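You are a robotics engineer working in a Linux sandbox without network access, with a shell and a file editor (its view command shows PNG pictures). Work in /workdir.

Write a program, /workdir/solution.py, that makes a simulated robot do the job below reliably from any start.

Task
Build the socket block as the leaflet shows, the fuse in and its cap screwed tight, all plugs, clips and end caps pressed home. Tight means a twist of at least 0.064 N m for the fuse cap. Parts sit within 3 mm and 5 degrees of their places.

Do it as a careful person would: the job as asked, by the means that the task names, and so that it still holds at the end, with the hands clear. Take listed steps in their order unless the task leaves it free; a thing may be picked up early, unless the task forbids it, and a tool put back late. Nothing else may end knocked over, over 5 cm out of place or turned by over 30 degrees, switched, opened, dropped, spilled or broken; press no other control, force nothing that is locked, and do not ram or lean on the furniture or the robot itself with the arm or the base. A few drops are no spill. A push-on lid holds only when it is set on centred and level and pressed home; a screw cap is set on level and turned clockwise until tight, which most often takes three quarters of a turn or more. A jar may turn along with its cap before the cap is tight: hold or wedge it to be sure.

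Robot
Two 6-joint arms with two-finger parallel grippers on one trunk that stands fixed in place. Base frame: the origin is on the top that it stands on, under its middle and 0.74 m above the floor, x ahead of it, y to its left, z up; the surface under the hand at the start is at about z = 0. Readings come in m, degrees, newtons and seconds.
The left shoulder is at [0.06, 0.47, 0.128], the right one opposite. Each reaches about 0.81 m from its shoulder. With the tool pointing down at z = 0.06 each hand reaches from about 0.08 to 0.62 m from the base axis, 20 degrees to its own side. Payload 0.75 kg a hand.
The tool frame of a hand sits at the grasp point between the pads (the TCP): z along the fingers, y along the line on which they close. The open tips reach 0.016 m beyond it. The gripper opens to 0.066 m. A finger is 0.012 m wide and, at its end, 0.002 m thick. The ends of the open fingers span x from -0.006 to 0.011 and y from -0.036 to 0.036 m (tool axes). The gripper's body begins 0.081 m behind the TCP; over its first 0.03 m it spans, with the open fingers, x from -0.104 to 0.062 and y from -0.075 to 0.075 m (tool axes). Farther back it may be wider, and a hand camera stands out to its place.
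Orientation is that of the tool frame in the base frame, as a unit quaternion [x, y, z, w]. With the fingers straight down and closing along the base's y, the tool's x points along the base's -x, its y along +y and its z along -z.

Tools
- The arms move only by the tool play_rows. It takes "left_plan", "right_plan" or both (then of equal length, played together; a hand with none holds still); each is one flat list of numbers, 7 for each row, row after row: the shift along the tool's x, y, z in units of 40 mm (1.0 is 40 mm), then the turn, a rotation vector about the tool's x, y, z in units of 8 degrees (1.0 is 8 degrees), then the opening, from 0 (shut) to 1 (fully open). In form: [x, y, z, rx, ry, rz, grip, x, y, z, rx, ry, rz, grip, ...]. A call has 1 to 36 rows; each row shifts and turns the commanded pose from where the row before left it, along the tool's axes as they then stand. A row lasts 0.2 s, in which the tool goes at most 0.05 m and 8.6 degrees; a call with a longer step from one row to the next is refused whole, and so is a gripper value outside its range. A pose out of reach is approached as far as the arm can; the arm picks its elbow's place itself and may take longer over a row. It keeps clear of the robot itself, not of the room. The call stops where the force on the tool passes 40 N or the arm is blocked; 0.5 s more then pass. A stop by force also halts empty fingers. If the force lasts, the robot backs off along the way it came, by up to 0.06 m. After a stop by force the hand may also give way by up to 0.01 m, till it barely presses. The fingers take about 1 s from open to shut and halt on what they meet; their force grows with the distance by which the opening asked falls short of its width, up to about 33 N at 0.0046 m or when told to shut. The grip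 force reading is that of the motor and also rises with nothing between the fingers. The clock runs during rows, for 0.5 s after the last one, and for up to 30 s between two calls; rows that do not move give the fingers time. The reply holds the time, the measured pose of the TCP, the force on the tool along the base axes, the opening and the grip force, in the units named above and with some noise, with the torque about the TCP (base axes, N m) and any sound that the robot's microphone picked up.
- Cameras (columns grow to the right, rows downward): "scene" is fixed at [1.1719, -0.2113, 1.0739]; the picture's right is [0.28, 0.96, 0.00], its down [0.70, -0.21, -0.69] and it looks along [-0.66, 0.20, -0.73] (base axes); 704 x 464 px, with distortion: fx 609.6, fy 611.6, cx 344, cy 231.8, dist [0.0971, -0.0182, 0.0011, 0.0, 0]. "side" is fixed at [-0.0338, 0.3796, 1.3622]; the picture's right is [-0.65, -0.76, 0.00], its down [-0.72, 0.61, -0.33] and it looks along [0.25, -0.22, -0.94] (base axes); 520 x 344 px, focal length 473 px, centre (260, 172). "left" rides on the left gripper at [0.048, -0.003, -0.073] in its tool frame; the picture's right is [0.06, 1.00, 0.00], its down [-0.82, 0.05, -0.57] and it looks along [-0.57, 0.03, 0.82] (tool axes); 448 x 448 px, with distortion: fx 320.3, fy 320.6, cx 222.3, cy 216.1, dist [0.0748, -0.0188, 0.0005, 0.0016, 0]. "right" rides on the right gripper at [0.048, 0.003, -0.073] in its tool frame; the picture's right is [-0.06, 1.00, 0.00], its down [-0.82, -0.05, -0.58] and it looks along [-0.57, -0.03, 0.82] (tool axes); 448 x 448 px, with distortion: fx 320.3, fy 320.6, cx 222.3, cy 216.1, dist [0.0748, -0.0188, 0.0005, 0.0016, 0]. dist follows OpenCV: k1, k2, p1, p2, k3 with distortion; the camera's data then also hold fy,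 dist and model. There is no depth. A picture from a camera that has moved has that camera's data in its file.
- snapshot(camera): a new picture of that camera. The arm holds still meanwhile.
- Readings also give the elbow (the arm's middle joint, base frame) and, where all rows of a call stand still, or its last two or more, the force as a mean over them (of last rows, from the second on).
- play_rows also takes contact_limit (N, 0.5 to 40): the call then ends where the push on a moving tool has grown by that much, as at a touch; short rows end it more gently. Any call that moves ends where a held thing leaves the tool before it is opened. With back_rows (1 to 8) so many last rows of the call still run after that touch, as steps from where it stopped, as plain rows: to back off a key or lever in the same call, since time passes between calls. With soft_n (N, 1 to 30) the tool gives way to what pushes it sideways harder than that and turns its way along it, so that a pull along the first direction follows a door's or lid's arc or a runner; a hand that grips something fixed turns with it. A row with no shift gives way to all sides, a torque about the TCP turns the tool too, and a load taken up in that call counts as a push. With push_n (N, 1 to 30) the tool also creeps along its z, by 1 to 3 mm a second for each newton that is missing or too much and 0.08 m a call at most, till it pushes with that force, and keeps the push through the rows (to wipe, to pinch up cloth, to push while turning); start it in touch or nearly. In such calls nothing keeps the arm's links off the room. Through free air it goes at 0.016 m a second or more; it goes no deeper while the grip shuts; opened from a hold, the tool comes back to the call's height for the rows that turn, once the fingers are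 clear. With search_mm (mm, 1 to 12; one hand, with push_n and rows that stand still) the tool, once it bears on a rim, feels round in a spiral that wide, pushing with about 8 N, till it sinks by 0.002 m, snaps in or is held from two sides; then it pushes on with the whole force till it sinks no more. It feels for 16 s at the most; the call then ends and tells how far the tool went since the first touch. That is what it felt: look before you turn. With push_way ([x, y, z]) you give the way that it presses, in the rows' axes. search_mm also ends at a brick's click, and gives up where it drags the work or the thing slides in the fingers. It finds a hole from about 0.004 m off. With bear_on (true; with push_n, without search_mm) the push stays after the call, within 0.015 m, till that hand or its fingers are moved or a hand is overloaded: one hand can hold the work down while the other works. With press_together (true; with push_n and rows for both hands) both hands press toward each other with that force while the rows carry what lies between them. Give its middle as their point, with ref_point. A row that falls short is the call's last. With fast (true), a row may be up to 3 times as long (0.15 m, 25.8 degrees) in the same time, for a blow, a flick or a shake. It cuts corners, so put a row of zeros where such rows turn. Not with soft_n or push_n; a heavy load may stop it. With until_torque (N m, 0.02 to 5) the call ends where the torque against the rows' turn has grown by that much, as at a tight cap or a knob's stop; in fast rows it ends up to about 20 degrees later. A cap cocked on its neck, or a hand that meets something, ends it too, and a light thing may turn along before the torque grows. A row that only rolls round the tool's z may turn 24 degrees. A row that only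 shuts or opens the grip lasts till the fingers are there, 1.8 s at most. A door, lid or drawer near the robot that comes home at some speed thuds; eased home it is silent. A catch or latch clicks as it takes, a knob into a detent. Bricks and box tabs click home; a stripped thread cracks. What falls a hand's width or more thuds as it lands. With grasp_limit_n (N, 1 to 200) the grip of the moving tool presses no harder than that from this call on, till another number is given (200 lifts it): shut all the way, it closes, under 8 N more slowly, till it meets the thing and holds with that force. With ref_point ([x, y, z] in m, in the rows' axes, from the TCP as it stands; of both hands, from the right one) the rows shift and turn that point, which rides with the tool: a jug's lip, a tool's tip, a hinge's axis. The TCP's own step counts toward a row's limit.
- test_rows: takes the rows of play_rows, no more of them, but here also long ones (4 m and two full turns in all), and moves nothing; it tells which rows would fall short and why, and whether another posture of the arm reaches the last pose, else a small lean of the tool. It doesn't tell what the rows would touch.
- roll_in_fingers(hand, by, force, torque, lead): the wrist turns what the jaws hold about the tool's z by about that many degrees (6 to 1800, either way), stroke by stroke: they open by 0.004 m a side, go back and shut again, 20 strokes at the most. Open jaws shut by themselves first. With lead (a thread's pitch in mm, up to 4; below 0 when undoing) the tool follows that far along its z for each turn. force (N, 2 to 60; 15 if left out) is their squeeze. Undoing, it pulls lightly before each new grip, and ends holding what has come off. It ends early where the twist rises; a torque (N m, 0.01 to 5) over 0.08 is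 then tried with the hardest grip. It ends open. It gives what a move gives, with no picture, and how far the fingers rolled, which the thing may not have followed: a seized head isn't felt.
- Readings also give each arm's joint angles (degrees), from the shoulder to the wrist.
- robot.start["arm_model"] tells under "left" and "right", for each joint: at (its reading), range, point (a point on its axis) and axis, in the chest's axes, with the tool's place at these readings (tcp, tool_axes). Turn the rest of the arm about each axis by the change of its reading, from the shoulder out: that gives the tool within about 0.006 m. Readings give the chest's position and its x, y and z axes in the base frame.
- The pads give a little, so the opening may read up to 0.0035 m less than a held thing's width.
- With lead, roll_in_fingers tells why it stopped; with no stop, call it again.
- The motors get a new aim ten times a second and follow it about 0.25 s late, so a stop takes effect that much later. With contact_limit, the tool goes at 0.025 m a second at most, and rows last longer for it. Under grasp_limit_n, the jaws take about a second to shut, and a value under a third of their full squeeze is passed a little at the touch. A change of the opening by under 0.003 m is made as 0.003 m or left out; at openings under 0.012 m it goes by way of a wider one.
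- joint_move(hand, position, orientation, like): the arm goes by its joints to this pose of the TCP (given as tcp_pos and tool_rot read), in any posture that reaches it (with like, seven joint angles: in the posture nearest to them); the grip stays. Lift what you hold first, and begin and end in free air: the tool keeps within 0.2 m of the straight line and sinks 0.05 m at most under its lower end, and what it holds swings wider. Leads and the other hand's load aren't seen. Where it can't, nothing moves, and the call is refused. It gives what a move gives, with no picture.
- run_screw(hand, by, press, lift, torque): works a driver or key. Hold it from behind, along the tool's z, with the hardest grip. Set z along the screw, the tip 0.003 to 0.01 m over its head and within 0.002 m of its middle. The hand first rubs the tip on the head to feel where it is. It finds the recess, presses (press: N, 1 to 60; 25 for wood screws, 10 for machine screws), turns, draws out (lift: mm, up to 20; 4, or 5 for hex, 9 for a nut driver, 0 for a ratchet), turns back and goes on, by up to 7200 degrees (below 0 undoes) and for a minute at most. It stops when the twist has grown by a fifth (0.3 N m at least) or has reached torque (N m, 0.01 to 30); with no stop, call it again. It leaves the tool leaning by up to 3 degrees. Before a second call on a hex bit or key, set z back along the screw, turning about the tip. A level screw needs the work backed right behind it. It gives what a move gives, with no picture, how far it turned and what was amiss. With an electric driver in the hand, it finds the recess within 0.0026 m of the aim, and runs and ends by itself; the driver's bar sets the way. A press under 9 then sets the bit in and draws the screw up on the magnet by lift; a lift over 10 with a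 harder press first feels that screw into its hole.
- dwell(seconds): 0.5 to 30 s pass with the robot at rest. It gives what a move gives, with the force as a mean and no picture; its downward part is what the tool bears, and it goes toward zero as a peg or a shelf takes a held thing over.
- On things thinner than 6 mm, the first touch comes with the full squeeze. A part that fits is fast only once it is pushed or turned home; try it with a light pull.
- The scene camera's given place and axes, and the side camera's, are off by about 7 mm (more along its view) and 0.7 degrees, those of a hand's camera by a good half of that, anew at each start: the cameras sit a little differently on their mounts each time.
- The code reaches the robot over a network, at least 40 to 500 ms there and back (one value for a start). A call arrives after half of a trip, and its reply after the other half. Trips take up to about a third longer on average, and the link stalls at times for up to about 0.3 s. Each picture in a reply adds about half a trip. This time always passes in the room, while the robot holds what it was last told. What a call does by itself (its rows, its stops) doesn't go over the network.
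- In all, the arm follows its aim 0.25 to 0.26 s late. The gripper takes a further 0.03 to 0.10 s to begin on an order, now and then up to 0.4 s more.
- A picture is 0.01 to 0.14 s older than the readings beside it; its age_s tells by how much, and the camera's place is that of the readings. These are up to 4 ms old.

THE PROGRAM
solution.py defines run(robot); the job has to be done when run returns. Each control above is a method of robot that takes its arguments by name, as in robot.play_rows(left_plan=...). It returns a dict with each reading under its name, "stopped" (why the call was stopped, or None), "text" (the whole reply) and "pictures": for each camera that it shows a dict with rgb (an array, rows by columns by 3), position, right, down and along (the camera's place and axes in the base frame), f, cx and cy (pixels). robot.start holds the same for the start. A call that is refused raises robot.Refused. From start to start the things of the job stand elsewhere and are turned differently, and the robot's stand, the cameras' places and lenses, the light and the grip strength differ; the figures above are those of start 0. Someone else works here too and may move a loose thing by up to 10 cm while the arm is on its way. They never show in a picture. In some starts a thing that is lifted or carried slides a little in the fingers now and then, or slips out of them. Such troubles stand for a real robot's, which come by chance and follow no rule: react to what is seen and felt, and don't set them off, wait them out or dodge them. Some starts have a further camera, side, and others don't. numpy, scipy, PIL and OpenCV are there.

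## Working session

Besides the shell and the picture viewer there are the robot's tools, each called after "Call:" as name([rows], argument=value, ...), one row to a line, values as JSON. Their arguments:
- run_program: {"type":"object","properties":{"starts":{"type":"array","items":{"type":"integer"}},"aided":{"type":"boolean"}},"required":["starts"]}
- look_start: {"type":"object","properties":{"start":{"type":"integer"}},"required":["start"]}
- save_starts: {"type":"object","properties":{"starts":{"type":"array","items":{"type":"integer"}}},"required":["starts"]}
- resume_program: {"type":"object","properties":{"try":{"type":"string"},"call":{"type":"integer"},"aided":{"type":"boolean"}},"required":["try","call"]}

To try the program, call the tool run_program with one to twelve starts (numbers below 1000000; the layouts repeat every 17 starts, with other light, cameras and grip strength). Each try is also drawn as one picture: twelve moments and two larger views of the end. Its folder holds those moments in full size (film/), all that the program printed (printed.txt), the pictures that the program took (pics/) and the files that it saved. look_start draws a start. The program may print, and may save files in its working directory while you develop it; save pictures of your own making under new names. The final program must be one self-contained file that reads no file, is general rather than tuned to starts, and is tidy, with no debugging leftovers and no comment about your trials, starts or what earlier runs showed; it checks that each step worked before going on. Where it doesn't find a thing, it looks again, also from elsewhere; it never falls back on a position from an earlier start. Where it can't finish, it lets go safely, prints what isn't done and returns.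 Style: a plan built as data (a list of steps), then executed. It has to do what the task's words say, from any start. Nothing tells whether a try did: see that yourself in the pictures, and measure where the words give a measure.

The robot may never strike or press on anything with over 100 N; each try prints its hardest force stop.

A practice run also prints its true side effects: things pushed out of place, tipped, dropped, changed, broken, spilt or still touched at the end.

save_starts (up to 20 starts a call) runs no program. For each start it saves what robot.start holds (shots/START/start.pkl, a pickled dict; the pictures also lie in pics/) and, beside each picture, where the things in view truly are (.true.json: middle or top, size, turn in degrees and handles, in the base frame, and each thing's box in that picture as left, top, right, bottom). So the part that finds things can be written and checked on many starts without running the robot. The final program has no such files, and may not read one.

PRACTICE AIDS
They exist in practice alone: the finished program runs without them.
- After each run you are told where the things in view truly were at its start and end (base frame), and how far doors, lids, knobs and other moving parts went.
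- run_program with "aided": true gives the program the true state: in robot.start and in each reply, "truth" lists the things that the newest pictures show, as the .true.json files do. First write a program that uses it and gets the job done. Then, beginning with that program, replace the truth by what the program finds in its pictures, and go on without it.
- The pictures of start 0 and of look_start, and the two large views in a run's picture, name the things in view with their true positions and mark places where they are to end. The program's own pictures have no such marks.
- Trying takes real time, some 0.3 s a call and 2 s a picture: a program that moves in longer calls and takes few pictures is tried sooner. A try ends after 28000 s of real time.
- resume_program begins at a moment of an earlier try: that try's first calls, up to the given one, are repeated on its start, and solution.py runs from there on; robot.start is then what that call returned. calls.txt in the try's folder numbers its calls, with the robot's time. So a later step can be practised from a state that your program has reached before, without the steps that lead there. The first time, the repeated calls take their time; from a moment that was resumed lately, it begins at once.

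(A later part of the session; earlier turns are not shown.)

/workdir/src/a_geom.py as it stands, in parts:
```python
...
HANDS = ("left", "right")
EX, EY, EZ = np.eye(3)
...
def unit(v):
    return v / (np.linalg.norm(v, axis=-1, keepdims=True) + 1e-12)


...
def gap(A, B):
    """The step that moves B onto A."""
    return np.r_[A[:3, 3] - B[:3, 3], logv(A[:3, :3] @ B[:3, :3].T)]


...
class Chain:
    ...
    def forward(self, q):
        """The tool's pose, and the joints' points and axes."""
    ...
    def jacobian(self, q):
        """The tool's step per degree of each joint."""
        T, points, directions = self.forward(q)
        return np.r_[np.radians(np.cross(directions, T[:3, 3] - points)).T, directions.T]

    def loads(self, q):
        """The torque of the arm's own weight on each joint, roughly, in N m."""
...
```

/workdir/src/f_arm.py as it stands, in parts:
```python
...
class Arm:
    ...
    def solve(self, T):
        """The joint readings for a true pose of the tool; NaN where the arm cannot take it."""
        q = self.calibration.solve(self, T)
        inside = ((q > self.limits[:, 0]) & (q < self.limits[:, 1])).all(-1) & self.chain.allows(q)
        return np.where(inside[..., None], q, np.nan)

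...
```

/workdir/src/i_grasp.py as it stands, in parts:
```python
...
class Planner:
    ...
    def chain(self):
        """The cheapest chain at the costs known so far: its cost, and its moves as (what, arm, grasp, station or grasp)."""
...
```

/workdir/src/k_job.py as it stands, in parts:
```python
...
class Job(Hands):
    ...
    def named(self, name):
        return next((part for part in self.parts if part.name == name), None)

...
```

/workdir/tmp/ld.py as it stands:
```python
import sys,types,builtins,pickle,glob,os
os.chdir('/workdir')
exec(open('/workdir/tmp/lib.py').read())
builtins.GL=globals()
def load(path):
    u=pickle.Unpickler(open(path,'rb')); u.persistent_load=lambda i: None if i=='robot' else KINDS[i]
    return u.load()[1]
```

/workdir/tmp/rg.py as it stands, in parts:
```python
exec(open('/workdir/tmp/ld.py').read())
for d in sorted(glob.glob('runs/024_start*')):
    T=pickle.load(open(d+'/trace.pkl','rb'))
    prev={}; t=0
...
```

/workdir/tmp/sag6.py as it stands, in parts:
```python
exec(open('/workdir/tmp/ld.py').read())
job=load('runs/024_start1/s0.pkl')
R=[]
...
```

```bash
cd /workdir; for s in 4 2 14; do awk '/=== step 18/,/saved s18/' runs/024_start$s/log.txt | grep "feel\|push\|HEARD\|pressed\|RESULT\|hover" | cut -c1-150; echo; done;  awk '/=== step 15/,/saved s15/' runs/024_start4/log.txt | grep "feel\|push\|HEARD\|pressed\|RESULT\|hover" | cut -c1-150; awk '/=== step 13/,/saved s13/' runs/024_start14/log.txt | grep "feel\|push\|HEARD\|pressed\|RESULT\|hover" | cut -c1-150
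```

```text
[1739]   hover [0. 0.] [-0.08  0.05  1.8  -0.08 -0.11 -0.44]
[1740]   feel 0 [-0.48  0.34  0.   -0.08 -0.1  -0.28] [1.8, 2.5, 8.1]
[1741]   feel 2 [ 0.02  0.04 -1.59 -0.08 -0.27  0.05] [5.2, 6.4, 10.3]
[1742]   feel 4 [ 0.31  0.04 -2.5   0.16 -0.18 -0.03] [3.9, 6.3, 12.6]
[1743]   feel 7 [ 0.21  0.04 -3.21  0.33 -0.18  0.05] [5.1, 5.3, 15.0]
[1744]   push 13.0 [-0.19 -0.3   5.7   0.09 -0.26  0.05] [5.34 4.87 9.  ] [0. 0.] bend 86
[1745]   push 16.3 [-0.09 -0.51  5.01  0.09 -0.26  0.21] [ 8.76 11.31 15.4 ] [0. 0.] bend 86
[1746]   push 19.6 [-0.2  -1.31  4.21  0.   -0.18  0.05] [ 9.47 10.42 19.3 ] [0. 0.] bend 86
[1747]   push 22.900000000000002 [-0.19 -2.42  2.92 -0.16 -0.18  0.22] [ 8.28  9.6  18.2 ] [0. 0.] bend 86
[1748] HEARD snap
[1748]   push 26.200000000000003 [-0.38 -4.04  0.15 -0.72 -0.27  0.38] [ 1.21 -0.89 16.2 ] [0. 0.] bend 86
[1749] pressed white stick True [ 0.03 -4.36  0.38 -0.72 -0.27  0.22]
[1756] RESULT white stick True [-0.46 -2.37  0.74  4.56 -0.17 -0.22]
[1764] RESULT white stick True [-0.23 -2.33  0.85  4.64 -0.07 -0.33]

[2205]   hover [0. 0.] [ 0.18  0.33  1.13  0.02 -0.13  0.11]
[2206]   feel 0 [ 0.17  0.33  0.42  0.1  -0.05  0.12] [1.4, 4.4, 7.2]
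[2207]   feel 2 [ 0.16  0.13 -0.29  0.18 -0.13 -0.13] [-0.2, -0.8, 5.9]
[2208]   feel 4 [ 0.26  0.23 -0.68  0.1  -0.05  0.12] [-3.5, -6.8, 4.7]
[2209]   feel 7 [ 0.37  0.22 -0.98  0.02 -0.13 -0.29] [1.0, 0.4, 9.0]
[2212]   hover [-0.4 -0.2] [-0.32 -0.07  1.24 -0.14  0.04  0.11]
[2213]   feel 0 [ 0.36 -0.17 -0.69  0.18 -0.13 -0.21] [5.4, 9.5, 5.7]
[2214]   feel 2 [ 0.17 -0.07 -0.88  0.1  -0.21  0.03] [3.1, 4.2, 9.4]
[2215]   feel 4 [ 0.37 -0.17 -1.28  0.09 -0.38  0.03] [5.3, 5.5, 14.4]
[2216]   feel 7 [ 0.45 -0.37 -2.2   0.26 -0.21 -0.04] [1.9, 1.0, 9.7]
[2217]   feel 10 [ 0.55 -0.47 -2.88  0.1  -0.05 -0.04] [-2.4, -5.7, 10.1]
[2218]   push 13.0 [-0.   -0.    6.02  0.1  -0.05 -0.04] [ 7.48 10.82 13.3 ] [0. 0.] bend 74
[2219]   push 16.3 [-0.   -0.2   5.92  0.1  -0.05 -0.04] [ 5.78  9.01 13.6 ] [0. 0.] bend 74
[2220]   push 19.6 [-0.2  -0.6   5.42  0.02 -0.13 -0.04] [ 8.38 11.92 18.  ] [0. 0.] bend 74
[2221]   push 22.900000000000002 [-0.2  -1.1   5.03 -0.15 -0.12 -0.05] [ 6.48  9.91 18.7 ] [0. 0.] bend 74
[2222]   push 26.200000000000003 [-0.21 -3.4   1.95 -0.47  0.05 -0.04] [ 2.2  1.1 15.9] [0. 0.] bend 74
[2223] HEARD snap
[2223]   push 26.200000000000003 [-0.11 -3.4   0.45 -0.55 -0.19  0.03] [ 4.89  4.11 22.1 ] [0. 0.] bend 75
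[2224] pressed white stick True [ 0.5  -4.18  0.78 -0.56 -0.2  -0.21]
[2231] RESULT white stick True [-0.3  -2.68  1.38  4.22 -0.28 -0.42]
[2240] RESULT white stick True [-0.09 -2.41  1.37  4.65 -0.06 -0.39]

[1890]   hover [0. 0.] [ 0.13 -0.2   2.36  0.03  0.01  0.03]
[1891]   feel 0 [ 0.4   0.07  0.33  0.12  0.09 -0.27] [1.4, 1.4, 5.4]
[1892]   feel 2 [ 0.31  0.   -0.91  0.04 -0.15 -0.01] [2.6, 4.7, 6.2]
[1893]   feel 4 [ 0.48  0.2  -3.    0.12 -0.22  0.02] [0.0, 1.7, 9.5]
[1894]   push 13.0 [-0.11  0.01  5.91  0.2  -0.3   0.02] [0.58 3.1  9.2 ] [0. 0.] bend 74
[1895]   push 16.3 [-0.28  0.05  5.78 -0.03 -0.54  0.19] [ 3.45  7.72 13.3 ] [0. 0.] bend 74
[1896]   push 19.6 [-0.28 -0.26  5.28 -0.04 -0.54  0.36] [ 3.44  8.62 16.1 ] [0. 0.] bend 74
[1897]   push 22.900000000000002 [-0.37 -1.05  4.32 -0.28 -0.61  0.44] [ 3.54  8.92 18.4 ] [0. 0.] bend 74
[1898] HEARD snap
[1898]   push 26.200000000000003 [-0.05 -2.66 -0.02 -0.85 -0.67  0.88] [ 4.62 10.83 23.5 ] [0. 0.] bend 74
[1899] pressed white stick True [ 0.73 -2.99  0.33 -0.85 -0.68  0.72]
[1906] RESULT white stick True [ 0.13 -2.56  0.98  2.92  0.11  0.41]
[1914] RESULT white stick True [ 0.14 -1.36  0.78  4.61  0.17 -0.31]

[1549]   hover [0. 0.] [-0.06  0.01  1.34 -0.15  0.01  0.03]
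[1550]   feel 0 [ 0.23  0.2  -0.67  0.09 -0.07 -0.05] [6.1, 8.1, 7.1]
[1551]   feel 2 [ 0.73  0.19 -2.77  0.09 -0.23 -0.05] [7.2, 8.3, 11.8]
[1552]   feel 4 [ 0.63 -0.13 -4.48  0.42 -0.22 -0.05] [6.9, 8.6, 15.7]
[1553]   push 13.0 [-0.2  -0.1   4.42  0.34 -0.31 -0.13] [ 4.28 10.05 14.3 ] [0. 0.] bend 69
[1554]   push 16.3 [-0.69 -1.52  2.93  0.09 -0.23  0.04] [ 8.26 11.7  16.3 ] [0. 0.] bend 69
[1555]   push 19.6 [-0.7  -1.82  2.63  0.17  0.02  0.03] [ 5.97 10.17 17.7 ] [0. 0.] bend 69
[1556]   push 22.900000000000002 [-0.89 -1.92  2.04  0.01 -0.15  0.2 ] [ 4.55  4.36 17.7 ] [0. 0.] bend 69
[1557]   push 26.200000000000003 [-0.59 -2.73  0.84  0.01 -0.14  0.28] [ 1.57  2.82 20.5 ] [0. 0.] bend 70
[1558] HEARD snap
[1558]   push 29.500000000000004 [-0.39 -3.44 -1.25 -0.4  -0.07  0.04] [ 6.19  9.28 24.  ] [0. 0.] bend 70
[1559] pressed purple stick True [ 0.25 -3.99 -1.13 -0.4  -0.07 -0.04]
[1566] RESULT purple stick True [-0.5  -2.64  0.18  3.45 -0.36  0.76]
[1574] RESULT purple stick True [-0.05 -2.47  1.22  4.92 -0.05  0.69]
[1545]   hover [0. 0.] [-0.17  0.99  0.71  0.31  0.14  0.03]
[1546]   feel 0 [-0.14 -0.   -0.08 -0.03 -0.09  0.04] [2.0, -2.4, 1.0]
[1547]   feel 2 [-0.14  0.21 -2.74  0.09  0.02  0.05] [-0.4, 1.3, 2.4]
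[1548]   feel 4 [-0.14  0.61 -4.44  0.09  0.02  0.05] [3.3, -4.0, 3.5]
[1549]   feel 7 [-0.12  0.72 -8.35  0.09  0.02  0.07] [3.9, -5.3, 8.7]
[1550]   push 13.0 [-0.01 -0.01 10.87  0.09  0.13  0.07] [ 2.22 -2.88  6.6 ] [0. 0.] bend 66
[1551]   push 16.3 [-0.29  0.41  7.44 -0.02  0.01  0.08] [ 2.12 -2.89  5.4 ] [0. 0.] bend 66
[1552]   push 16.3 [-0.48  0.61  6.34 -0.02  0.01  0.09] [  8.8  -13.94  14.8 ] [0. 0.] bend 66
[1553]   push 19.6 [-0.79  0.7   6.06 -0.02  0.13  0.09] [ 6.67 -9.55 12.8 ] [0. 0.] bend 66
[1554]   push 22.900000000000002 [-1.1   0.89  5.88 -0.02  0.24  0.2 ] [  8.67 -10.44  15.6 ] [0. 0.] bend 66
[1555]   push 26.200000000000003 [-1.73  1.25  3.4  -0.26  0.58  0.55] [ 6.97 -9.85 17.  ] [0. 0.] bend 67
[1556]   push 26.200000000000003 [-2.    1.17  1.58 -0.25  0.46  0.56] [  8.98 -11.84  19.1 ] [0. 0.] bend 67
[1557] HEARD snap
[1557]   push 29.500000000000004 [-2.31  1.37 -0.2  -0.25  0.58  0.44] [ 5.34 -5.26 17.  ] [0. 0.] bend 67
[1558] pressed plug timer True [-2.36  2.21  0.19 -0.25  0.46  0.45]
[1565] RESULT plug timer True [-0.86  1.52  0.7  -1.16 -0.37  0.16]
```

```bash
cd /workdir; export OMP_NUM_THREADS=1; cat > tmp/pu.py <<'E'
exec(open('/workdir/tmp/ld.py').read())
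np.set_printoptions(precision=2,suppress=True,linewidth=170)
job=load('runs/024_start1/s0.pkl')
R=[]
for d in sorted(glob.glob('runs/%s_start*'%sys.argv[1])):
    T=pickle.load(open(d+'/trace.pkl','rb'))
    for a,b in zip(T,T[1:]):
        if b.get('force') is not None and b['force'][2]<=-13 and a['hand']==b['hand'] and not b['stopped'] and 'cmd' in b:
            arm=job.arms[HANDS.index(b['hand'])]
            J=arm.chain.jacobian(b['q']); Ta,Tb=arm.chain.forward(np.array([a['q'],b['q']]))[0]
            rad=unit((Tb[:3,3]-arm.chain.shoulder)*(1,1,0)); st=gap(Tb,Ta)[:3]
            ideal=np.linalg.solve(J,np.r_[0,0,st[2],0,0,0])
            tau=J.T@np.r_[np.array(b['F'])/1000,np.radians(b['M'])]*180/np.pi
            R.append((-b['force'][2],b['force']@rad,np.array(b['F'])@rad,b['F'][2],st@rad,st[2],b['q'][2],*(b['q']-a['q'])[[1,2,4]],*ideal[[1,2,4]],*tau[[1,2,4]],*(b['cmd']-b['q'])[[1,2,4]],*arm.chain.loads(b['q'])[[1,2,4]],st@np.cross(EZ,rad)))
R=np.array(R); print(len(R))
print('force relief feltR feltZ dR dZ bend | dq124 | ideal | tau | cmd-q | loads | dT')
for lo,hi in ((13,14),(14,18),(18,21),(21,25),(25,28),(28,31),(31,40)):
    m=(R[:,0]>=lo)&(R[:,0]<hi); print(m.sum(),R[m].mean(0))
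for lo,hi in ((0,55),(55,70),(70,85),(85,100),(100,140)):
    m=(R[:,6]>=lo)&(R[:,6]<hi); print(m.sum(),R[m].mean(0), R[m][:,2].std())
for j in range(3):
    A=np.c_[R[:,13+j],R[:,19+j],np.ones(len(R))]; x=np.linalg.lstsq(A,R[:,16+j],rcond=None)[0]; print('K',1/x[0],x,(A@x-R[:,16+j]).std())
E
python3 tmp/pu.py 024
```

```text
492
force relief feltR feltZ dR dZ bend | dq124 | ideal | tau | cmd-q | loads | dT
132 [13.    0.    7.16  9.98 -0.2  -1.05 68.05  0.01  0.2  -0.22  0.06  0.11 -0.17 -5.09 -4.9  -1.44  0.49  0.54  0.2   7.18  3.5   0.    0.01]
96 [16.3   0.    8.03 12.36 -0.15 -0.79 67.15 -0.01  0.17 -0.19  0.04  0.09 -0.13 -6.35 -5.9  -1.67  0.9   0.73  0.31  7.22  3.51  0.   -0.  ]
90 [19.6   0.    9.6  14.73 -0.17 -0.92 66.59  0.01  0.15 -0.16  0.04  0.11 -0.15 -7.51 -6.98 -1.98  1.29  0.92  0.39  7.23  3.53  0.   -0.04]
70 [22.9   0.07 10.12 17.83 -0.14 -1.06 68.34  0.04  0.14 -0.16  0.06  0.12 -0.18 -8.91 -8.07 -2.09  1.6   1.08  0.39  7.13  3.51  0.   -0.09]
63 [26.2   0.16  7.71 18.49 -0.36 -2.21 68.31  0.08  0.3  -0.34  0.12  0.25 -0.37 -9.41 -7.89 -1.88  1.99  1.14  0.62  7.12  3.53  0.   -0.17]
22 [ 29.5    0.45   8.14  23.71  -0.11  -0.9   68.91   0.01   0.17  -0.2    0.05   0.1   -0.15 -11.68  -9.39  -1.85   2.36   1.16   0.65   7.04   3.52   0.01  -0.09]
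19 [ 33.67   2.68   6.7   29.05   0.25  -1.15  73.17   0.04   0.16  -0.31   0.06   0.13  -0.19 -13.54 -10.22  -1.29   2.7    1.12   0.36   6.85   3.46   0.01  -0.27]
103 [19.38  0.28  6.94 16.14 -0.13 -1.17 50.36 -0.    0.23 -0.24  0.04  0.16 -0.2  -8.72 -6.56 -1.49  1.23  0.63  0.35  8.04  3.64 -0.   -0.07] 6.328448148236755
192 [19.12  0.15  8.56 14.78 -0.17 -1.16 62.6   0.02  0.19 -0.21  0.06  0.13 -0.19 -7.68 -6.73 -1.82  1.16  0.89  0.38  7.47  3.58  0.   -0.04] 5.993343037517401
136 [20.18  0.13  8.52 14.51 -0.21 -1.25 76.16  0.04  0.18 -0.22  0.08  0.13 -0.21 -7.01 -6.77 -1.8   1.39  0.94  0.31  6.75  3.47  0.   -0.03] 4.66647635135432
54 [19.48  0.    8.78 14.28 -0.22 -0.62 94.84  0.01  0.12 -0.15  0.06  0.05 -0.11 -6.1  -6.77 -1.76  1.12  0.87  0.47  5.72  3.2   0.01 -0.09] 4.102689326103383
7 [ 17.71   0.    12.84  10.26  -0.04  -0.83 104.47   0.04   0.13  -0.27   0.09   0.06  -0.15  -4.76  -7.26  -2.44   1.17   1.21   0.32   5.2    3.06   0.05  -0.1 ] 4.453858858575742
K -5.815692581702367 [-0.17 -0.18  1.23] 0.6480066612258079
K -26.567564755019387 [-0.04 -0.54  2.5 ] 0.6393107028810624
K -6.727099906508596 [-0.15  3.69  0.1 ] 0.5829043076964588
```

```bash
cd /workdir; grep -h "stroke" runs/02[0-4]_start*/log.txt | cut -c1-130 | awk '{print}' | head -90
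```

```text
strokes: 1
strokes: 3
[901] stroke [0.06 0.01 0.01] [-2.83 -0.77  4.92] 33.0
[914] stroke [0.04 0.07 0.04 0.07 0.06 0.04 0.08] [0.42 0.13 2.34] 33.5
[929] stroke [-0.02  0.05  0.07  0.05 -0.01  0.07  0.07] [-0.75  0.36  1.47] 32.9
[943] stroke [0.03 0.09 0.08 0.04 0.03 0.01 0.05] [-0.49  0.09  0.97] 32.9
[957] stroke [0.05 0.07 0.05 0.01 0.1  0.1  0.41] [-0.53  0.31 -1.07] 33.0
[908] stroke [ 0.05  0.01 -0.03] [-0.6  -1.23  2.82] 32.8
[922] stroke [-0.02  0.08  0.05  0.04 -0.03  0.05  0.02] [-0.8  -1.22  1.8 ] 32.6
[935] stroke [0.04 0.06 0.04 0.01 0.02 0.01 0.04] [-1.15 -0.71  1.05] 32.6
[950] stroke [-0.    0.07  0.07  0.05 -0.01  0.03  0.06] [-1.1  -1.28 -0.28] 33.1
[1165] stroke [0.06 0.09 0.11 0.03 0.01] [0.53 0.18 2.05] 26.2
[1181] stroke [ 0.04  0.03  0.02  0.03  0.02  0.05 -0.01] [-0.2  -0.44  1.37] 26.1
[1199] stroke [ 0.07  0.03  0.09  0.08 -0.03  0.06 -0.01] [ 0.03 -0.2   0.73] 25.9
[1214] stroke [ 0.08  0.1   0.06  0.06 -0.02  0.04  0.06] [-0.62 -0.33  0.14] 26.0
[1230] stroke [0.08 0.32 0.24 0.15 0.23 0.27 0.16] [5.86 0.48 1.41] 25.9
[1133] stroke [0.06 0.03] [-0.99 -0.21  2.51] 29.7
[1149] stroke [-0.01 -0.01  0.07  0.08  0.06  0.05  0.06] [-0.83 -0.37  1.51] 30.0
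[1163] stroke [-0.   -0.01  0.03  0.04  0.04  0.06 -0.02] [-0.82 -0.33  0.77] 29.7
[1177] stroke [0.   0.04 0.09 0.03 0.04 0.   0.05] [-0.48 -0.18 -0.02] 29.8
[1192] stroke [0.07 0.1  0.1  0.13 0.36 0.35 0.22] [ 0.17 -0.3  -1.02] 29.5
[1549] stroke [0.05 0.  ] [-1.07 -0.42  2.45] 33.3
[1565] stroke [ 0.04  0.04  0.05  0.04  0.04  0.05 -0.  ] [-0.56 -0.19  1.65] 33.1
[1581] stroke [0.11 0.06 0.05 0.06 0.01 0.04 0.01] [-0.15  0.03  0.47] 32.7
[1596] stroke [ 0.03 -0.01  0.05  0.09 -0.   -0.01  0.01] [-0.14  0.06 -0.28] 32.9
[1610] stroke [-0.01  0.1   0.07  0.22  0.2   0.38  0.18] [ 5.44  1.2  -0.41] 32.7
[894] stroke [0.04 0.02 0.01] [-1.41  0.2   2.4 ] 28.7
[910] stroke [0.09 0.04 0.02 0.06 0.02 0.04 0.05] [-0.35 -0.35  1.43] 28.8
[925] stroke [0.01 0.07 0.04 0.07 0.04 0.09 0.06] [-0.95 -0.15  0.43] 29.0
[939] stroke [ 0.03  0.06  0.05  0.07 -0.    0.01 -0.  ] [-0.83 -0.5  -0.54] 28.6
[960] stroke [-0.    0.03  0.   -0.02  0.01] [ 0.22 -0.32  2.3 ] 33.5
[976] stroke [ 0.04  0.02  0.03  0.08 -0.01  0.01 -0.  ] [-0.33 -0.14  1.16] 32.8
[994] stroke [ 0.03 -0.02  0.02  0.02  0.01  0.02  0.  ] [0.66 0.51 0.48] 33.5
[1008] stroke [ 0.   -0.01 -0.01  0.01 -0.   -0.01 -0.  ] [ 0.26 -0.14 -0.47] 33.0
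[1026] stroke [0.13 0.17 0.48 0.35 0.25 0.32 0.18] [ 6.13  2.55 -0.48] 32.8
[2322] stroke [0.33 0.36 0.24 0.27 0.46] [ 0.46  0.57 -0.47] 32.6
[915] stroke [-0.    0.07] [1.22 0.75 2.47] 32.9
[929] stroke [0.02 0.01 0.02 0.   0.03 0.05 0.05] [1.39 0.41 2.72] 33.2
[944] stroke [ 0.03  0.05  0.01  0.02  0.03  0.01 -0.03] [0.34 0.14 1.95] 33.2
[962] stroke [ 0.03  0.01  0.07  0.05  0.08 -0.    0.05] [0.55 0.05 1.2 ] 33.3
[976] stroke [0.06 0.1  0.04 0.13 0.3  0.12 0.28] [ 1.05  0.56 -0.47] 33.2
```

```bash
cd /workdir; awk '/=== step 10/,/saved s10/' runs/024_start14/log.txt | grep "feel\|push\|HEARD\|pressed\|RESULT\|hover\|seen\|inspect 2" | cut -c1-140; echo; awk '/=== step 0/,/saved s0/' runs/024_start9/log.txt | grep "feel\|push\|HEARD\|pressed\|RESULT\|hover\|seen\|inspect 2" | cut -c1-140 | tail -32
```

```text
[1272] inspect 2 clip [-0.15 -0.12 -0.44  0.   -0.97  0.07] share 0.70 of 84 lead 13 width 17.1 <cam 0.94/169 ok 1.0> <cam 0.91/211 ok 1.4>
[1277]   hover [0. 0.] [-0.32  0.02  2.15  0.15  0.07  0.39]
[1278]   feel 0 [ 0.   -1.2  -0.   -0.33  0.08 -0.17] [0.2, -1.6, 2.8]
[1279]   feel 2 [ 0.4   0.12 -1.16  0.01  0.08 -0.28] [2.3, -2.7, 3.2]
[1280]   feel 4 [-0.19  0.64 -2.45  0.13  0.08 -0.28] [2.8, -3.1, 3.1]
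[1281]   feel 7 [-0.4   1.01 -3.07 -0.09  0.07  0.07] [6.4, -6.2, 18.3]
[1282]   push 13.0 [ 0.1   0.09  4.41 -0.21  0.07  0.07] [  8.37 -10.14  12.4 ] [0. 0.] bend 75
[1283]   push 16.3 [-0.02  0.17  4.43 -0.21  0.19  0.18] [ 7.35 -7.75 12.4 ] [0. 0.] bend 75
[1284]   push 19.6 [-0.21  0.27  4.4  -0.32  0.07  0.19] [ 4.23 -4.27 13.4 ] [0. 0.] bend 75
[1285]   push 22.900000000000002 [-0.42  0.47  4.14 -0.21  0.18  0.3 ] [ 9.06 -8.14 16.5 ] [0. 0.] bend 75
[1286]   push 26.200000000000003 [-0.73  1.23  3.03 -0.45  0.3   0.19] [ 11.19 -12.22  20.9 ] [0. 0.] bend 75
[1287]   push 29.500000000000004 [-1.03  1.14  3.03 -0.45  0.3   0.19] [ 10.39 -13.53  25.3 ] [0. 0.] bend 75
[1288]   push 32.800000000000004 [-0.31  0.73  2.46 -0.8   0.07 -0.03] [-0.43  4.   30.6 ] [ 4.04 -5.26] bend 75
[1289]   push 36.1 [ 0.13  0.28  2.2  -0.77 -0.29  0.43] [ 1.6   0.61 32.8 ] [ 4.04 -5.26] bend 75
[1290] pressed clip False [ 0.1   1.37  2.69 -0.77 -0.29  0.32]
[1292] inspect 2 clip [ 0.46  0.02 -4.69 -0.05  5.27  0.06] share 0.72 of 74 lead 13 width 15.9 <cam 0.88/95 ok 0.7> <cam 0.91/208 ok 1.0>
[1292] seen [-0.61  1.29  7.56 -0.9   4.99  0.13]
[1299] inspect 2 clip [-0.42  0.04 -0.13 -0.02  1.38 -0.04] share 0.71 of 72 lead 13 width 15.9 <cam 0.94/99 ok 0.5> <cam 0.92/216 ok 0.8>
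[1303]   hover [0. 0.] [ 0.34 -0.3   2.39  0.    0.04  0.01]
[1304]   feel 0 [ 1.01 -0.87  0.99 -0.33 -0.32  0.12] [2.5, -1.0, 4.3]
[1305]   feel 2 [-0.43  0.03 -1.58  0.13  0.15 -0.09] [0.2, 1.7, 2.6]
[1306]   feel 4 [-0.19  0.25 -3.44 -0.1  -0.1   0.25] [3.8, -3.4, 4.4]
[1307]   push 13.0 [-0.2   0.28  3.5  -0.49  0.5   0.45] [ 7.95 -6.84  5.1 ] [0. 0.] bend 80
[1308]   push 16.3 [-0.3   0.29  3.2  -0.51  0.47  1.25] [10.06 -8.23  7.7 ] [0. 0.] bend 80
[1309]   push 19.6 [-0.3   0.3   2.4  -0.5   0.47  1.14] [ 12.87 -10.61   9.1 ] [0. 0.] bend 80
[1310]   push 22.900000000000002 [-0.39  0.29  1.89 -0.62  0.48  1.02] [ 15.29 -13.09  16.  ] [0. 0.] bend 80
[1311] HEARD snap
[1311]   push 26.200000000000003 [ 0.23 -0.03  0.78 -1.23  0.95  1.43] [ 19.11 -16.47  16.3 ] [0. 0.] bend 80
[1312] pressed clip True [ 0.22  0.32  1.21 -1.35  0.83  1.43]
[1319] RESULT clip True [-0.28 -0.01  0.2  -1.41  0.03  1.51]

[140]   feel 7 [-0.38  0.12 -2.26 -0.2  -0.06 -0.08] [0.9, -0.9, 13.8]
[141]   feel 10 [-0.38  0.13 -2.36 -0.2  -0.17 -0.08] [2.7, -3.7, 15.9]
[142]   feel 13 [-0.27  0.13 -2.46 -0.08 -0.17 -0.08] [-0.2, -1.6, 16.1]
[146]   hover [0.2 1. ] [ 0.7   0.99  2.15 -0.09  0.06 -0.2 ]
[147]   feel 0 [-0.37  0.63 -1.44  0.03 -0.06 -0.31] [-1.7, 1.6, 2.7]
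[148]   feel 2 [-0.27  0.34 -2.43  0.14  0.06 -0.2 ] [-1.2, -0.7, 8.5]
[149]   feel 4 [ 0.03  0.33 -2.54  0.03 -0.06 -0.08] [2.5, -5.2, 10.2]
[150]   feel 7 [ 0.2   0.61 -2.85 -0.32  0.06 -0.08] [0.2, -1.9, 13.8]
[151]   push 13.0 [-0.16  0.03  4.16  0.03 -0.17 -0.08] [ 0.32 -2.    9.2 ] [0. 0.] bend 99
[152]   push 16.3 [-0.46  0.04  4.16  0.15 -0.17 -0.2 ] [ 3.44 -4.47 10.8 ] [0. 0.] bend 99
[153]   push 19.6 [-0.46  0.13  3.86  0.03 -0.17 -0.2 ] [ 7.18 -8.43 16.8 ] [0. 0.] bend 99
[154]   push 22.900000000000002 [-0.58  0.22  3.57 -0.09  0.06  0.03] [ 8.19 -8.82 17.7 ] [0. 0.] bend 99
[155]   push 26.200000000000003 [-0.98  0.62  2.84 -0.32 -0.17  0.03] [ 5.98 -7.94 18.  ] [0. 0.] bend 99
[156]   push 29.500000000000004 [-1.66  0.54  2.54 -0.2  -0.29 -0.08] [ 3.98 -8.16 23.3 ] [0. 0.] bend 99
[157]   push 32.800000000000004 [-2.15  0.65  2.05 -0.08 -0.29  0.03] [ 4.89 -8.75 25.5 ] [0. 0.] bend 99
[158]   push 36.1 [-2.85  0.55  1.65 -0.08 -0.18  0.03] [ 3.38 -8.47 25.2 ] [0. 0.] bend 99
[159] pressed end cap False [-2.61  0.88  2.71  0.04 -0.29 -0.08]
[161] inspect 2 end cap [-1.67  0.11 -2.79  0.21 10.   -0.05] share 0.83 of 131 lead 20 width 16.8 <cam 0.65/175 ok 1.6> <cam 0.73/367 ok 1.
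[161] seen [-1.49  0.84  5.58 -0.29  9.78 -0.09]
[168] inspect 2 end cap [-0.33  0.03  0.15  0.03  0.06 -0.09] share 0.79 of 143 lead 20 width 16.8 <cam 0.69/185 ok 0.8> <cam 0.82/397 ok 1.
[173]   hover [0. 0.] [ 0.2  -0.46  2.06 -0.03  0.07 -0.09]
[174]   feel 0 [-0.09  0.36 -0.43 -0.02 -0.04 -0.2 ] [0.8, -0.6, 3.9]
[175]   feel 2 [-0.42  0.25 -1.43 -0.27  0.19  0.01] [-4.6, 3.2, 3.6]
[176]   feel 4 [-0.11 -0.14 -3.5  -0.17  0.3   0.13] [2.1, -0.6, 4.8]
[177]   push 13.0 [-0.21  0.29  2.7  -0.31  0.41  0.46] [ 9.46 -6.01  5.9 ] [0. 0.] bend 105
[178]   push 16.3 [-0.31  0.28  2.2  -0.45  0.41  0.79] [11.86 -5.98  6.8 ] [0. 0.] bend 105
[179]   push 19.6 [-0.61  0.19  1.7  -0.46  0.41  0.91] [11.78 -7.58  8.2 ] [0. 0.] bend 105
[180]   push 22.900000000000002 [-0.71  0.19  1.2  -0.58  0.41  0.9 ] [15.6  -9.74 11.8 ] [0. 0.] bend 105
[181] HEARD snap
[181]   push 26.200000000000003 [-0.47 -0.16 -0.11 -1.08  0.87  1.31] [ 17.31 -11.43  12.7 ] [0. 0.] bend 105
[182] pressed end cap True [-0.43 -0.16  0.26 -1.08  0.87  1.31]
[189] RESULT end cap True [-0.43 -0.3   0.67  0.2  -0.15  0.68]
```

```bash
cd /workdir; for s in 9 2; do awk '/=== step 8/,/saved s8/' runs/024_start$s/log.txt | cut -c1-150; echo; done; for s in 1 4 6 12 14 15; do awk '/=== step 8/,/saved s8/' runs/024_start$s/log.txt | grep "hover\|sink\|plan\|TROU" | cut -c1-110; echo; done
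```

```text
[700] === step 8 fuse t 1341.2 20:38:24
[705] measure switch module [-0.28  0.83  0.2   0.   -0.01 -0.03] edges 0.82/281 at [ -0.45 126.32  38.09] -90.0 rail [-0.67  0.48  0.02]
[710] confirm fuse [ 0.17  0.36 -1.66  3.09 -3.   -0.25] <fill 0.40 edges 0.80/24 q 1.99 lead 99>
[710] plan fuse 9.8 [('pick', 'right', 4), ('pass', 'right', 53), ('fit', 'left', 0)]
[712] before grasp fuse [-0.18 -0.12 -0.03 -0.02 -0.04 -0.01] <fill 0.40 edges 0.62/15 q 1.64 lead 0> <cam 0.95/204 ok 2.0>
[714] at grasp fuse [-0.58 -0.34 -0.3  -0.19  0.17  0.  ] sweep 7.0 width 19.6
[715] closed 5.2 of 6.0 [ 1.05 -0.62  2.18  0.16 -0.18 -0.11]
[717] inspect 1 fuse [-1.92 -0.1  -0.75  0.06 -0.7   0.  ] share 0.87 of 10 lead 99 width 5.2 <cam 0.95/203 ok 1.8>
[717] plan fuse 8.3 [('pass', 'right', 49), ('fit', 'left', 0)]
[719] inspect 1 fuse [-1.79 -0.12 -0.66 -0.01 -0.61  0.  ] share 0.92 of 10 lead 99 width 5.2 <cam 0.00/0 UNTRUSTED 0.0>
[721] hand over fuse [ 1.16  1.11  0.37  0.44  0.44 -0.22] share 0.84 of 17 <cam 0.77/179 ok 0.3> [0.69, 0.45, 0.84, 0.35, 0.74]
[723] at grasp fuse [-0.49 -0.26 -0.59  0.15 -0.05 -0.01] sweep 4.5 width 15.6
[724] closed 5.0 of 6.0 [-0.82  1.25 -1.97  0.25  0.05 -0.2 ]
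[728] inspect 1 fuse [ 0.42  0.33  0.39 -0.06 -0.74 -0.  ] share 0.77 of 12 lead 99 width 5.2 <cam 0.82/125 ok 0.3>
[728] plan fuse 1.5 [('fit', 'left', 0)]
[732] inspect 2 fuse [-0.01  0.25 -0.06 -0.05  0.23 -0.  ] share 0.77 of 25 lead 99 width 5.2 <cam 0.88/261 ok 1.6> <cam 0.92/332 ok 0.9>
[732] measure switch module [-0.1   0.36 -0.15 -0.2   0.17 -0.14] edges 0.80/276 at [ -0.41 126.72  37.95] -90.1 rail [-0.98  0.44 -0.05]
[737]   hover [0. 0.] [ 0.04 -0.35  2.29  0.06 -0.05  0.39]
[738]   feel 0 [ 0.83 -1.55  0.65 -0.52 -0.11 -0.18] [3.1, -3.5, 11.2]
[739]   feel 1 [ 0.65 -1.14  0.26 -0.32 -0.23 -0.18] [3.0, -2.6, 9.1]
[740]   feel 2 [-0.36  0.57 -0.48  0.17  0.15 -0.12] [-1.2, 1.8, 6.4]
[741]   feel 3 [-0.36  0.67 -0.67  0.17  0.15 -0.18] [1.4, -0.9, 11.0]
[744]   hover [ 0.2 -0.2] [-0.26 -0.14  1.49 -0.05  0.01 -0.18]
[745]   feel 0 [-0.66 -0.63 -0.49  0.07  0.21 -0.12] [0.3, -0.1, 7.8]
[746]   feel 1 [ 0.04 -1.03 -0.81 -0.14  0.07 -0.13] [2.8, -4.8, 7.4]
[747]   feel 2 [ 0.05 -1.42 -1.33 -0.26 -0.13 -0.18] [2.2, -4.1, 9.4]
[748]   feel 3 [-0.76 -0.72 -1.89  0.02  0.1   0.23] [-1.0, 2.4, 7.2]
[749]   feel 3 [-0.55 -0.71 -2.2  -0.04  0.01 -0.18] [1.5, -3.5, 11.0]
[750]   feel 3 [-0.45 -0.51 -2.7  -0.04  0.01 -0.13] [0.4, -0.8, 9.8]
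[757]   hover [0.6 0. ] [ 0.74  0.15  2.2   0.05 -0.04 -0.28]
[758]   feel 0 [ 0.33 -0.13 -1.1  -0.09  0.17 -0.18] [-0.2, -0.4, 3.2]
[759]   feel 1 [ 0.63 -0.22 -2.3  -0.05  0.01 -0.03] [1.2, -1.6, 4.4]
[760]   feel 2 [ 0.53 -0.12 -3.11 -0.2  -0.03 -0.03] [3.9, -5.1, 10.5]
[761]   sink 1 [ 1.33 -1.03  5.64 -0.8  -0.61 -0.04]
[762]   sink 2 [ 1.24 -1.03  5.54 -0.8  -0.61 -0.04]
[763]   sink 3 [ 1.13 -0.83  5.54 -0.8  -0.61 -0.04]
[764]   sink 4 [ 1.13 -0.83  5.54 -0.8  -0.61 -0.04]
[771] measure switch module [ 0.06 -0.31  0.15  0.22 -0.18  0.39] edges 0.79/276 at [ -0.43 126.3   38.1 ] -89.7 rail [-0.68  0.55  0.04]
[775] measure fuse [-0.35 -3.54  0.01  0.49 -0.17 -0.  ] edges 0.64/21 at [ -0.93 112.59  58.11] 30.0 rail [-0.51  0.52  0.04]
[775] RESULT fuse False [-0.35 -3.54  0.01  0.49 -0.17  0.  ]
[775] TROUBLE Trouble('the fuse is not down in its holder') 
[779] measure switch module [-0.04 -0.02  0.02 -0.02  0.   -0.18] edges 0.80/273 at [ -0.53 126.39  38.12] -89.9 rail [-0.5   0.45  0.09]
[783] confirm fuse [-0.23  1.13  0.36  4.78  0.56  0.14] <fill 0.40 edges 0.58/20 q 1.56 lead 99>
[785] confirm fuse [ 0.48  1.1  -0.05  4.27 -2.16  0.04] <fill 0.40 edges 0.47/31 q 1.34 lead 99>
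[787] confirm fuse [ 0.42  1.12 -0.05  4.44 -1.99  0.02] <fill 0.40 edges 0.46/41 q 1.32 lead 99>
[793] wide look fuse <fill 0.40 edges 0.76/11 q 1.93 lead 99>
[797] confirm fuse [ 0.02  0.36  1.92 -1.05  6.67 -0.59] <fill 0.40 edges 0.87/9 q 2.15 lead 99>
[797] plan fuse inf []
[797] TROUBLE Trouble('no way to take the fuse to its place') 
[801] measure switch module [ 0.01 -0.02 -0.04  0.03  0.    0.09] edges 0.80/282 at [ -0.46 126.3   38.08] -89.8 rail [-0.57  0.51  0.09]
[805] confirm fuse [-0.04 -0.05  0.47  0.42  1.13 -0.11] <fill 0.40 edges 0.88/11 q 2.16 lead 99>
[805] plan fuse inf []
[805] TROUBLE Trouble('no way to take the fuse to its place') 
[809] measure switch module [ 0.01  0.02 -0.   -0.03 -0.01 -0.07] edges 0.79/285 at [ -0.55 126.37  38.07] -89.9 rail [-0.46  0.47  0.09]
[813] confirm fuse [-0.03  0.25 -0.07  0.3  -0.27 -0.06] <fill 0.40 edges 0.89/9 q 2.18 lead 99>
[813] plan fuse inf []
[813] TROUBLE Trouble('no way to take the fuse to its place') 
[817] measure switch module [ 0.06 -0.03  0.04  0.01  0.01  0.04] edges 0.79/284 at [ -0.45 126.33  38.11] -89.8 rail [-0.5   0.48  0.09]
[821] confirm fuse [-0.    0.1   0.38  1.24  0.59  0.  ] <fill 0.40 edges 0.71/17 q 1.81 lead 99>
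[823] confirm fuse [ 0.09 -0.13  0.17 -0.31 -0.55  0.22] <fill 0.40 edges 0.76/21 q 1.92 lead 99>
[823] plan fuse inf []
[823] TROUBLE Trouble('no way to take the fuse to its place') 
[827] measure switch module [-0.05 -0.08  0.02  0.01  0.    0.02] edges 0.80/283 at [ -0.52 126.28  38.13] -89.8 rail [-0.55  0.45  0.05]
[831] confirm fuse [-0.05  0.14 -0.07  1.34  1.13  0.  ] <fill 0.40 edges 0.89/9 q 2.18 lead 99>
[831] plan fuse inf []
[831] TROUBLE Trouble('no way to take the fuse to its place') 
[835] measure switch module [ 0.02  0.07 -0.02 -0.03  0.   -0.07] edges 0.80/282 at [ -0.54 126.4   38.11] -89.9 rail [-0.48  0.4   0.07]
[839] confirm fuse [ 0.06  0.06  0.38  0.34  0.23 -0.02] <fill 0.40 edges 0.77/18 q 1.94 lead 99>
[839] plan fuse inf []
[839] TROUBLE Trouble('no way to take the fuse to its place') 
[839] saved s8

[1423] === step 8 fuse t 2255.7 20:49:56
[1428] measure switch module [-0.12 -0.56  0.2  -0.06 -0.04  0.17] edges 0.80/280 at [ -0.22 125.77  38.06] -90.2 rail [-0.19  0.48 -0.12]
[1433] confirm fuse [ 0.19  0.26 -1.56  1.85 -3.27 -0.13] <fill 0.40 edges 0.76/24 q 1.92 lead 99>
[1433] plan fuse 9.8 [('pick', 'right', 4), ('pass', 'right', 53), ('fit', 'left', 0)]
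[1435] before grasp fuse [ 0.24 -0.1   0.03  0.02  0.05  0.01] <fill 0.40 edges 0.61/13 q 1.62 lead 0> <cam 0.93/192 ok 1.3>
[1437] at grasp fuse [ 0.09 -0.41 -0.07  0.18 -0.3   0.07] sweep 7.0 width 20.4
[1438] closed 5.2 of 6.0 [ 0.52  0.06  1.74 -0.06 -0.42  0.29]
[1440] inspect 1 fuse [-0.25 -0.25 -0.42  0.04  0.87  0.  ] share 0.88 of 10 lead 99 width 5.2 <cam 0.93/181 ok 1.1>
[1440] plan fuse 8.3 [('pass', 'right', 49), ('fit', 'left', 0)]
[1442] inspect 1 fuse [-0.06  0.05 -0.27 -0.01  0.62 -0.  ] share 0.72 of 9 lead 99 width 5.2 <cam 0.00/0 UNTRUSTED 0.0>
[1444] hand over fuse [-2.14 -1.12 -0.8   0.   -0.17  0.19] share 0.93 of 15 <cam 0.80/155 ok 0.5> [0.71, 0.7, 0.64, 0.45, 0.93]
[1446] at grasp fuse [ 0.44  0.63 -0.03  0.06  0.06  0.37] sweep 4.5 width 15.1
[1447] closed 5.3 of 6.0 [-0.54  1.15 -0.57 -0.05  0.35  0.23]
[1451] inspect 1 fuse [ 0.39  0.13  0.31 -0.04 -0.41 -0.  ] share 0.89 of 11 lead 99 width 5.3 <cam 0.77/140 ok 0.3>
[1451] plan fuse 9.3 [('fit', 'left', 0)]
[1455] inspect 2 fuse [ 0.35  0.04  0.49 -0.03 -0.48 -0.  ] share 0.85 of 26 lead 99 width 5.3 <cam 0.90/171 ok 1.4> <cam 0.90/319 ok 0.8>
[1455] measure switch module [-0.06  0.74 -0.26  0.1   0.19 -0.03] edges 0.83/242 at [  0.21 126.55  37.8 ] -90.3 rail [-0.62  0.45 -0.09]
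[1461]   hover [0. 0.] [-0.09  0.47  1.23  0.13  0.09 -0.32]
[1462]   feel 0 [ 0.8  -0.85  0.75 -0.21 -0.25  0.08] [1.6, -1.9, 9.8]
[1463]   feel 1 [ 0.8  -0.75  0.75 -0.21 -0.25  0.08] [2.6, -3.2, 11.5]
[1464]   feel 2 [ 0.6  -0.64  0.45 -0.15 -0.15  0.08] [2.4, -3.0, 12.6]
[1465]   feel 3 [ 0.59 -0.53 -0.25 -0.15 -0.15  0.08] [3.3, -5.3, 12.4]
[1469]   hover [-0.2  0.2] [-0.3   0.27  1.92 -0.12  0.1  -0.01]
[1470]   feel 0 [ 0.29  0.27 -0.25 -0.15 -0.15  0.08] [1.1, -1.4, 6.2]
[1471]   feel 1 [ 0.39  0.27 -0.35 -0.15 -0.15  0.08] [-1.4, 1.8, 8.4]
[1472]   feel 2 [ 0.39  0.17 -0.45 -0.15 -0.15  0.08] [1.4, -1.9, 11.1]
[1473]   feel 3 [ 0.39  0.06 -0.44 -0.11 -0.31  0.07] [-3.0, 3.1, 9.2]
[1476]   hover [-0.6  0.2] [-0.49  0.27  1.84 -0.09 -0.06  0.09]
[1477]   feel 0 [-0.82  0.1  -3.17  0.19  0.18  0.07] [0.3, 0.2, 3.7]
[1478]   sink 1 [-0.54  0.4  -0.33  0.33  0.24  0.01]
[1485] measure switch module [ 0.02 -0.99  0.37 -0.   -0.23  0.13] edges 0.78/271 at [ -0.32 125.64  38.17] -90.1 rail [-0.1   0.37 -0.1 ]
[1489] measure fuse [ 0.65  1.43 -0.77  0.79  0.26  0.  ] edges 0.90/20 at [  0.27 116.83  57.39] 30.2 rail [-0.01  0.39 -0.06]
[1489] RESULT fuse False [ 0.65  1.43 -0.77  0.79  0.26  0.  ]
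[1489] saved s8

[789] plan fuse 9.7 [('pick', 'right', 3), ('pass', 'right', 53), ('fit', 'left', 0)]
[796] plan fuse 8.3 [('pass', 'right', 49), ('fit', 'left', 0)]
[809] plan fuse 2.0 [('fit', 'left', 0)]
[817]   hover [0. 0.] [ 0.12  0.03  1.37 -0.08  0.1   0.06]
[826]   hover [0.2 0.2] [-0.23  0.54  1.12  0.11 -0.06 -0.05]
[829]   sink 1 [-0.97  0.55 -0.94  0.39  0.31 -0.  ]

[773] plan fuse 9.7 [('pick', 'right', 4), ('pass', 'right', 53), ('fit', 'left', 0)]
[784] plan fuse 8.3 [('pass', 'right', 49), ('fit', 'left', 0)]
[795] plan fuse 11.1 [('fit', 'left', 0)]
[806]   hover [0. 0.] [ 0.51  0.12  2.85  0.07 -0.12  0.01]
[816]   hover [-0.2  0.2] [-0.39  0.22  1.14  0.03  0.04  0.01]
[826]   hover [-0.6  0.2] [-0.29  0.11  2.35 -0.03 -0.06 -0.15]
[832]   sink 1 [ 1.68 -4.36  8.38 -1.29 -0.76  0.22]
[833]   sink 2 [-0.71 -0.73  0.24 -0.26 -0.18  0.21]

[853] plan fuse 9.7 [('pick', 'right', 3), ('pass', 'right', 53), ('fit', 'left', 0)]
[862] plan fuse 8.3 [('pass', 'right', 49), ('fit', 'left', 0)]
[873] plan fuse 8.9 [('fit', 'left', 0)]
[880]   hover [0. 0.] [-0.02  0.26  0.9  -0.06  0.12 -0.03]
[883]   sink 1 [-0.16 -0.58  0.51  0.13 -0.15  0.04]

[714] plan fuse 9.6 [('pick', 'right', 1), ('pass', 'right', 53), ('fit', 'left', 0)]
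[721] plan fuse 9.1 [('pass', 'right', 49), ('fit', 'left', 0)]
[734] plan fuse 1.8 [('fit', 'left', 0)]
[746]   hover [0. 0.] [-0.39 -0.1   1.17 -0.14  0.17  0.09]
[748]   sink 1 [ 0.35 -0.81 -0.18  0.15  0.12  0.03]

[1058] plan fuse 9.7 [('pick', 'right', 0), ('pass', 'right', 53), ('fit', 'left', 0)]
[1066] plan fuse 8.3 [('pass', 'right', 49), ('fit', 'left', 0)]
[1077] plan fuse 2.0 [('fit', 'left', 0)]
[1086]   hover [0. 0.] [-0.1   0.48  1.5   0.11 -0.06 -0.01]
[1089]   sink 1 [ 0.4  -0.44  0.46 -0.18  0.09 -0.03]

[1009] plan fuse 9.7 [('pick', 'right', 0), ('pass', 'right', 53), ('fit', 'left', 0)]
[1017] plan fuse 8.3 [('pass', 'right', 53), ('fit', 'left', 0)]
[1029] plan fuse 11.2 [('fit', 'left', 0)]
[1037]   hover [0. 0.] [ 0.08  0.32  2.07 -0.01 -0.11  0.04]
[1048]   hover [-0.2  0.2] [-1.42  1.64  1.33  0.32  0.23  0.1 ]
[1052]   sink 1 [ 0.97 -0.99  0.25  0.19  0.04 -0.  ]
```

```bash
cd /workdir; grep -h "\] inspect" runs/024_start*/log.txt | awk '{for(i=1;i<=NF;i++) if($i=="share" && $(i+1)<0.62) print}' | cut -c1-150 | head -40; grep -h "\] inspect" runs/024_start*/log.txt | wc -l; grep -n "def fit" -A45 src/d_view.py | head -90
```

```text
[572] inspect 1 charger module [ 1.78 -0.18  0.37 -0.38  0.74  0.41] share 0.59 of 237 lead 20 width 41.5 <cam 0.69/100 ok 1.1>
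[574] inspect 1 charger module [ 1.76 -0.11  0.48 -0.64  0.83  0.38] share 0.61 of 238 lead 20 width 41.5 <cam 0.69/178 ok 1.6>
[2059] inspect 1 plug timer [   0.79    0.91    2.98   11.74   -0.08 -179.53] share 0.56 of 169 lead 1 width 46.3 <cam 0.61/141 ok 1.8>
[832] inspect 2 fuse cap [ 4.36  0.21 -1.48 -0.07 90.65 -0.02] share 0.40 of 94 lead 1 width 19.5 <cam 0.69/267 ok 1.8> <cam 0.86/309 ok 0.6>
[835] inspect 1 fuse cap [ -3.24   0.02  -2.68   0.18 -87.5   -0.1 ] share 0.53 of 40 lead 3 width 19.5 <cam 0.92/371 ok 0.8>
[847] inspect 2 fuse cap [  0.4   -0.07  -2.46   0.16 -98.81  -0.13] share 0.46 of 73 lead 6 width 19.5 <cam 0.84/344 ok 1.1> <cam 0.83/233 ok 0.8>
[850] inspect 1 fuse cap [-1.17 -0.04 -0.33 -0.   -0.06  0.01] share 0.39 of 38 lead 3 width 19.5 <cam 0.75/183 ok 0.4>
[1068] inspect 1 fuse [-0.47  0.24 -0.19 -0.05 -0.04 -0.  ] share 0.47 of 10 lead 99 width 5.2 <cam 0.00/0 UNTRUSTED 0.0>
[1084] inspect 1 fuse cap [ 1.98  0.04 -6.54 -0.01 -0.42 -0.01] share 0.59 of 70 lead 12 width 19.8 <cam 0.95/26 UNTRUSTED 0.5>
[1086] inspect 1 fuse cap [ 0.1   0.05 -0.34  0.01  0.75  0.03] share 0.49 of 71 lead 12 width 19.8 <cam 0.69/333 ok 0.8>
[1107] inspect 1 charger module [ 1.84 -0.28 -0.3  -0.44  6.    0.81] share 0.61 of 218 lead 20 width 41.6 <cam 0.88/327 ok 1.3>
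[1109] inspect 1 charger module [ 0.26 -0.01 -0.53 -0.11 -0.01  0.49] share 0.61 of 219 lead 20 width 41.6 <cam 0.87/244 ok 1.7>
713
151:def fit(terms, spans=(8, 5, 3, 2), blockers=()):
152-    """Lays the edges of bodies on those in pictures. A term is (view, camera node, shape, body node)."""
153-    nodes = list({id(n): n for term in terms for n in (term[1], term[3]) if n.info is not None}.values())
154-    slot = {id(n): slice(6 * i, 6 * i + 6) for i, n in enumerate(nodes)}
155-    H = np.eye(6 * len(nodes))
156-    for span in (*spans, None):
157-        traces = []
158-        for view, camera, shape, body in terms:
159-            others = [(s, b.T) for v, _, s, b in terms if v is view and s is not shape]
160-            traces.append(Trace(view, camera.T, shape, body.T, [*others, *blockers]).search(span or 3))
161-        for scale in (0.7, 0.4, 0.3) if span and nodes else ():
162-            H, b = np.zeros_like(H), np.zeros(len(H))
163-            for node in nodes:
164-                s = slot[id(node)]
165-                H[s, s] += node.info
166-                b[s] += node.info @ gap(node.prior, node.T)
167-            for trace, (_, camera, _, body) in zip(traces, terms):
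168-                miss, by_body, by_camera = trace.equations(camera.T, body.T)
169-                w = trace.weight * trace.strength / (1 + (miss / (scale * span)) ** 2) ** 2 / (0.6 + 0.1 * span * span)
170-                moving = [(slot[id(n)], J) for n, J in ((body, by_body), (camera, by_camera)) if id(n) in slot]
171-                for s, J in moving:
172-                    b[s] -= J.T @ (w * miss)
173-                    for s2, J2 in moving:
174-                        H[s, s2] += (J.T * w) @ J2
175-            step = np.linalg.solve(H, b)
176-            for node in nodes:
177-                node.T = moved(node.T, step[slot[id(node)]])
178-    cov = np.linalg.inv(H)
179-    for node in {id(n): n for term in terms for n in (term[1], term[3])}.values():
180-        mine = [t for t, term in zip(traces, terms) if node is term[1] or node is term[3]]
181-        node.support, node.expected = sum(t.support() for t in mine), sum(t.weight.sum() for t in mine)
182-        if id(node) in slot:
183-            node.cov = cov[slot[id(node)], slot[id(node)]]
184-    return traces
185-
186-
187-def edge_maps(view):
188-    """Edge contrast of the picture in eight directions, widened for a coarse search."""
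189-    if "edges" not in view.cache:
190-        image = cv2.GaussianBlur(view.image, (0, 0), 0.8)
191-        gx, gy = cv2.Sobel(image, -1, 1, 0) / 4, cv2.Sobel(image, -1, 0, 1) / 4
192-        xx, xy, yy = (gx * gx).sum(2), (gx * gy).sum(2), (gy * gy).sum(2)
193-        contrast = np.minimum(np.sqrt(xx + yy) / (image.mean(2) + 60), 0.2) / 0.2
194-        direction = np.arctan2(2 * xy, xx - yy)
195-        maps = []
196-        for k in range(8):
```

```bash
cd /workdir; export OMP_NUM_THREADS=1; python3 - <<'E'
exec(open('/workdir/tmp/ld.py').read())
np.set_printoptions(precision=2,suppress=True,linewidth=170)
job=load('runs/024_start9/s8.pkl'); print(job.named('fuse').T)
E
ls runs/024_start9/ | grep "v08[0-3]\|v079"; grep -i "fuse" runs/024_start9/*.txt | grep -v "^runs/024_start9/log" | cut -c1-300 | head
```

```text
[[ -0.85   0.53  -0.04 -19.94]
 [ -0.53  -0.85   0.02 141.28]
 [ -0.02   0.04   1.    42.  ]
 [  0.     0.     0.     1.  ]]
v0797_4_confirm.jpg
v0797_5_confirm.jpg
v0801_6_measure.jpg
v0801_7_measure.jpg
v0805_8_confirm.jpg
v0805_9_confirm.jpg
v0809_0_measure.jpg
v0809_1_measure.jpg
v0813_2_confirm.jpg
v0813_3_confirm.jpg
v0817_4_measure.jpg
v0817_5_measure.jpg
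v0823_6_confirm.jpg
v0823_7_confirm.jpg
v0823_8_confirm.jpg
v0827_0_measure.jpg
v0827_9_measure.jpg
v0831_1_confirm.jpg
v0831_2_confirm.jpg
v0835_3_measure.jpg
v0835_4_measure.jpg
v0839_5_confirm.jpg
v0839_6_confirm.jpg
```

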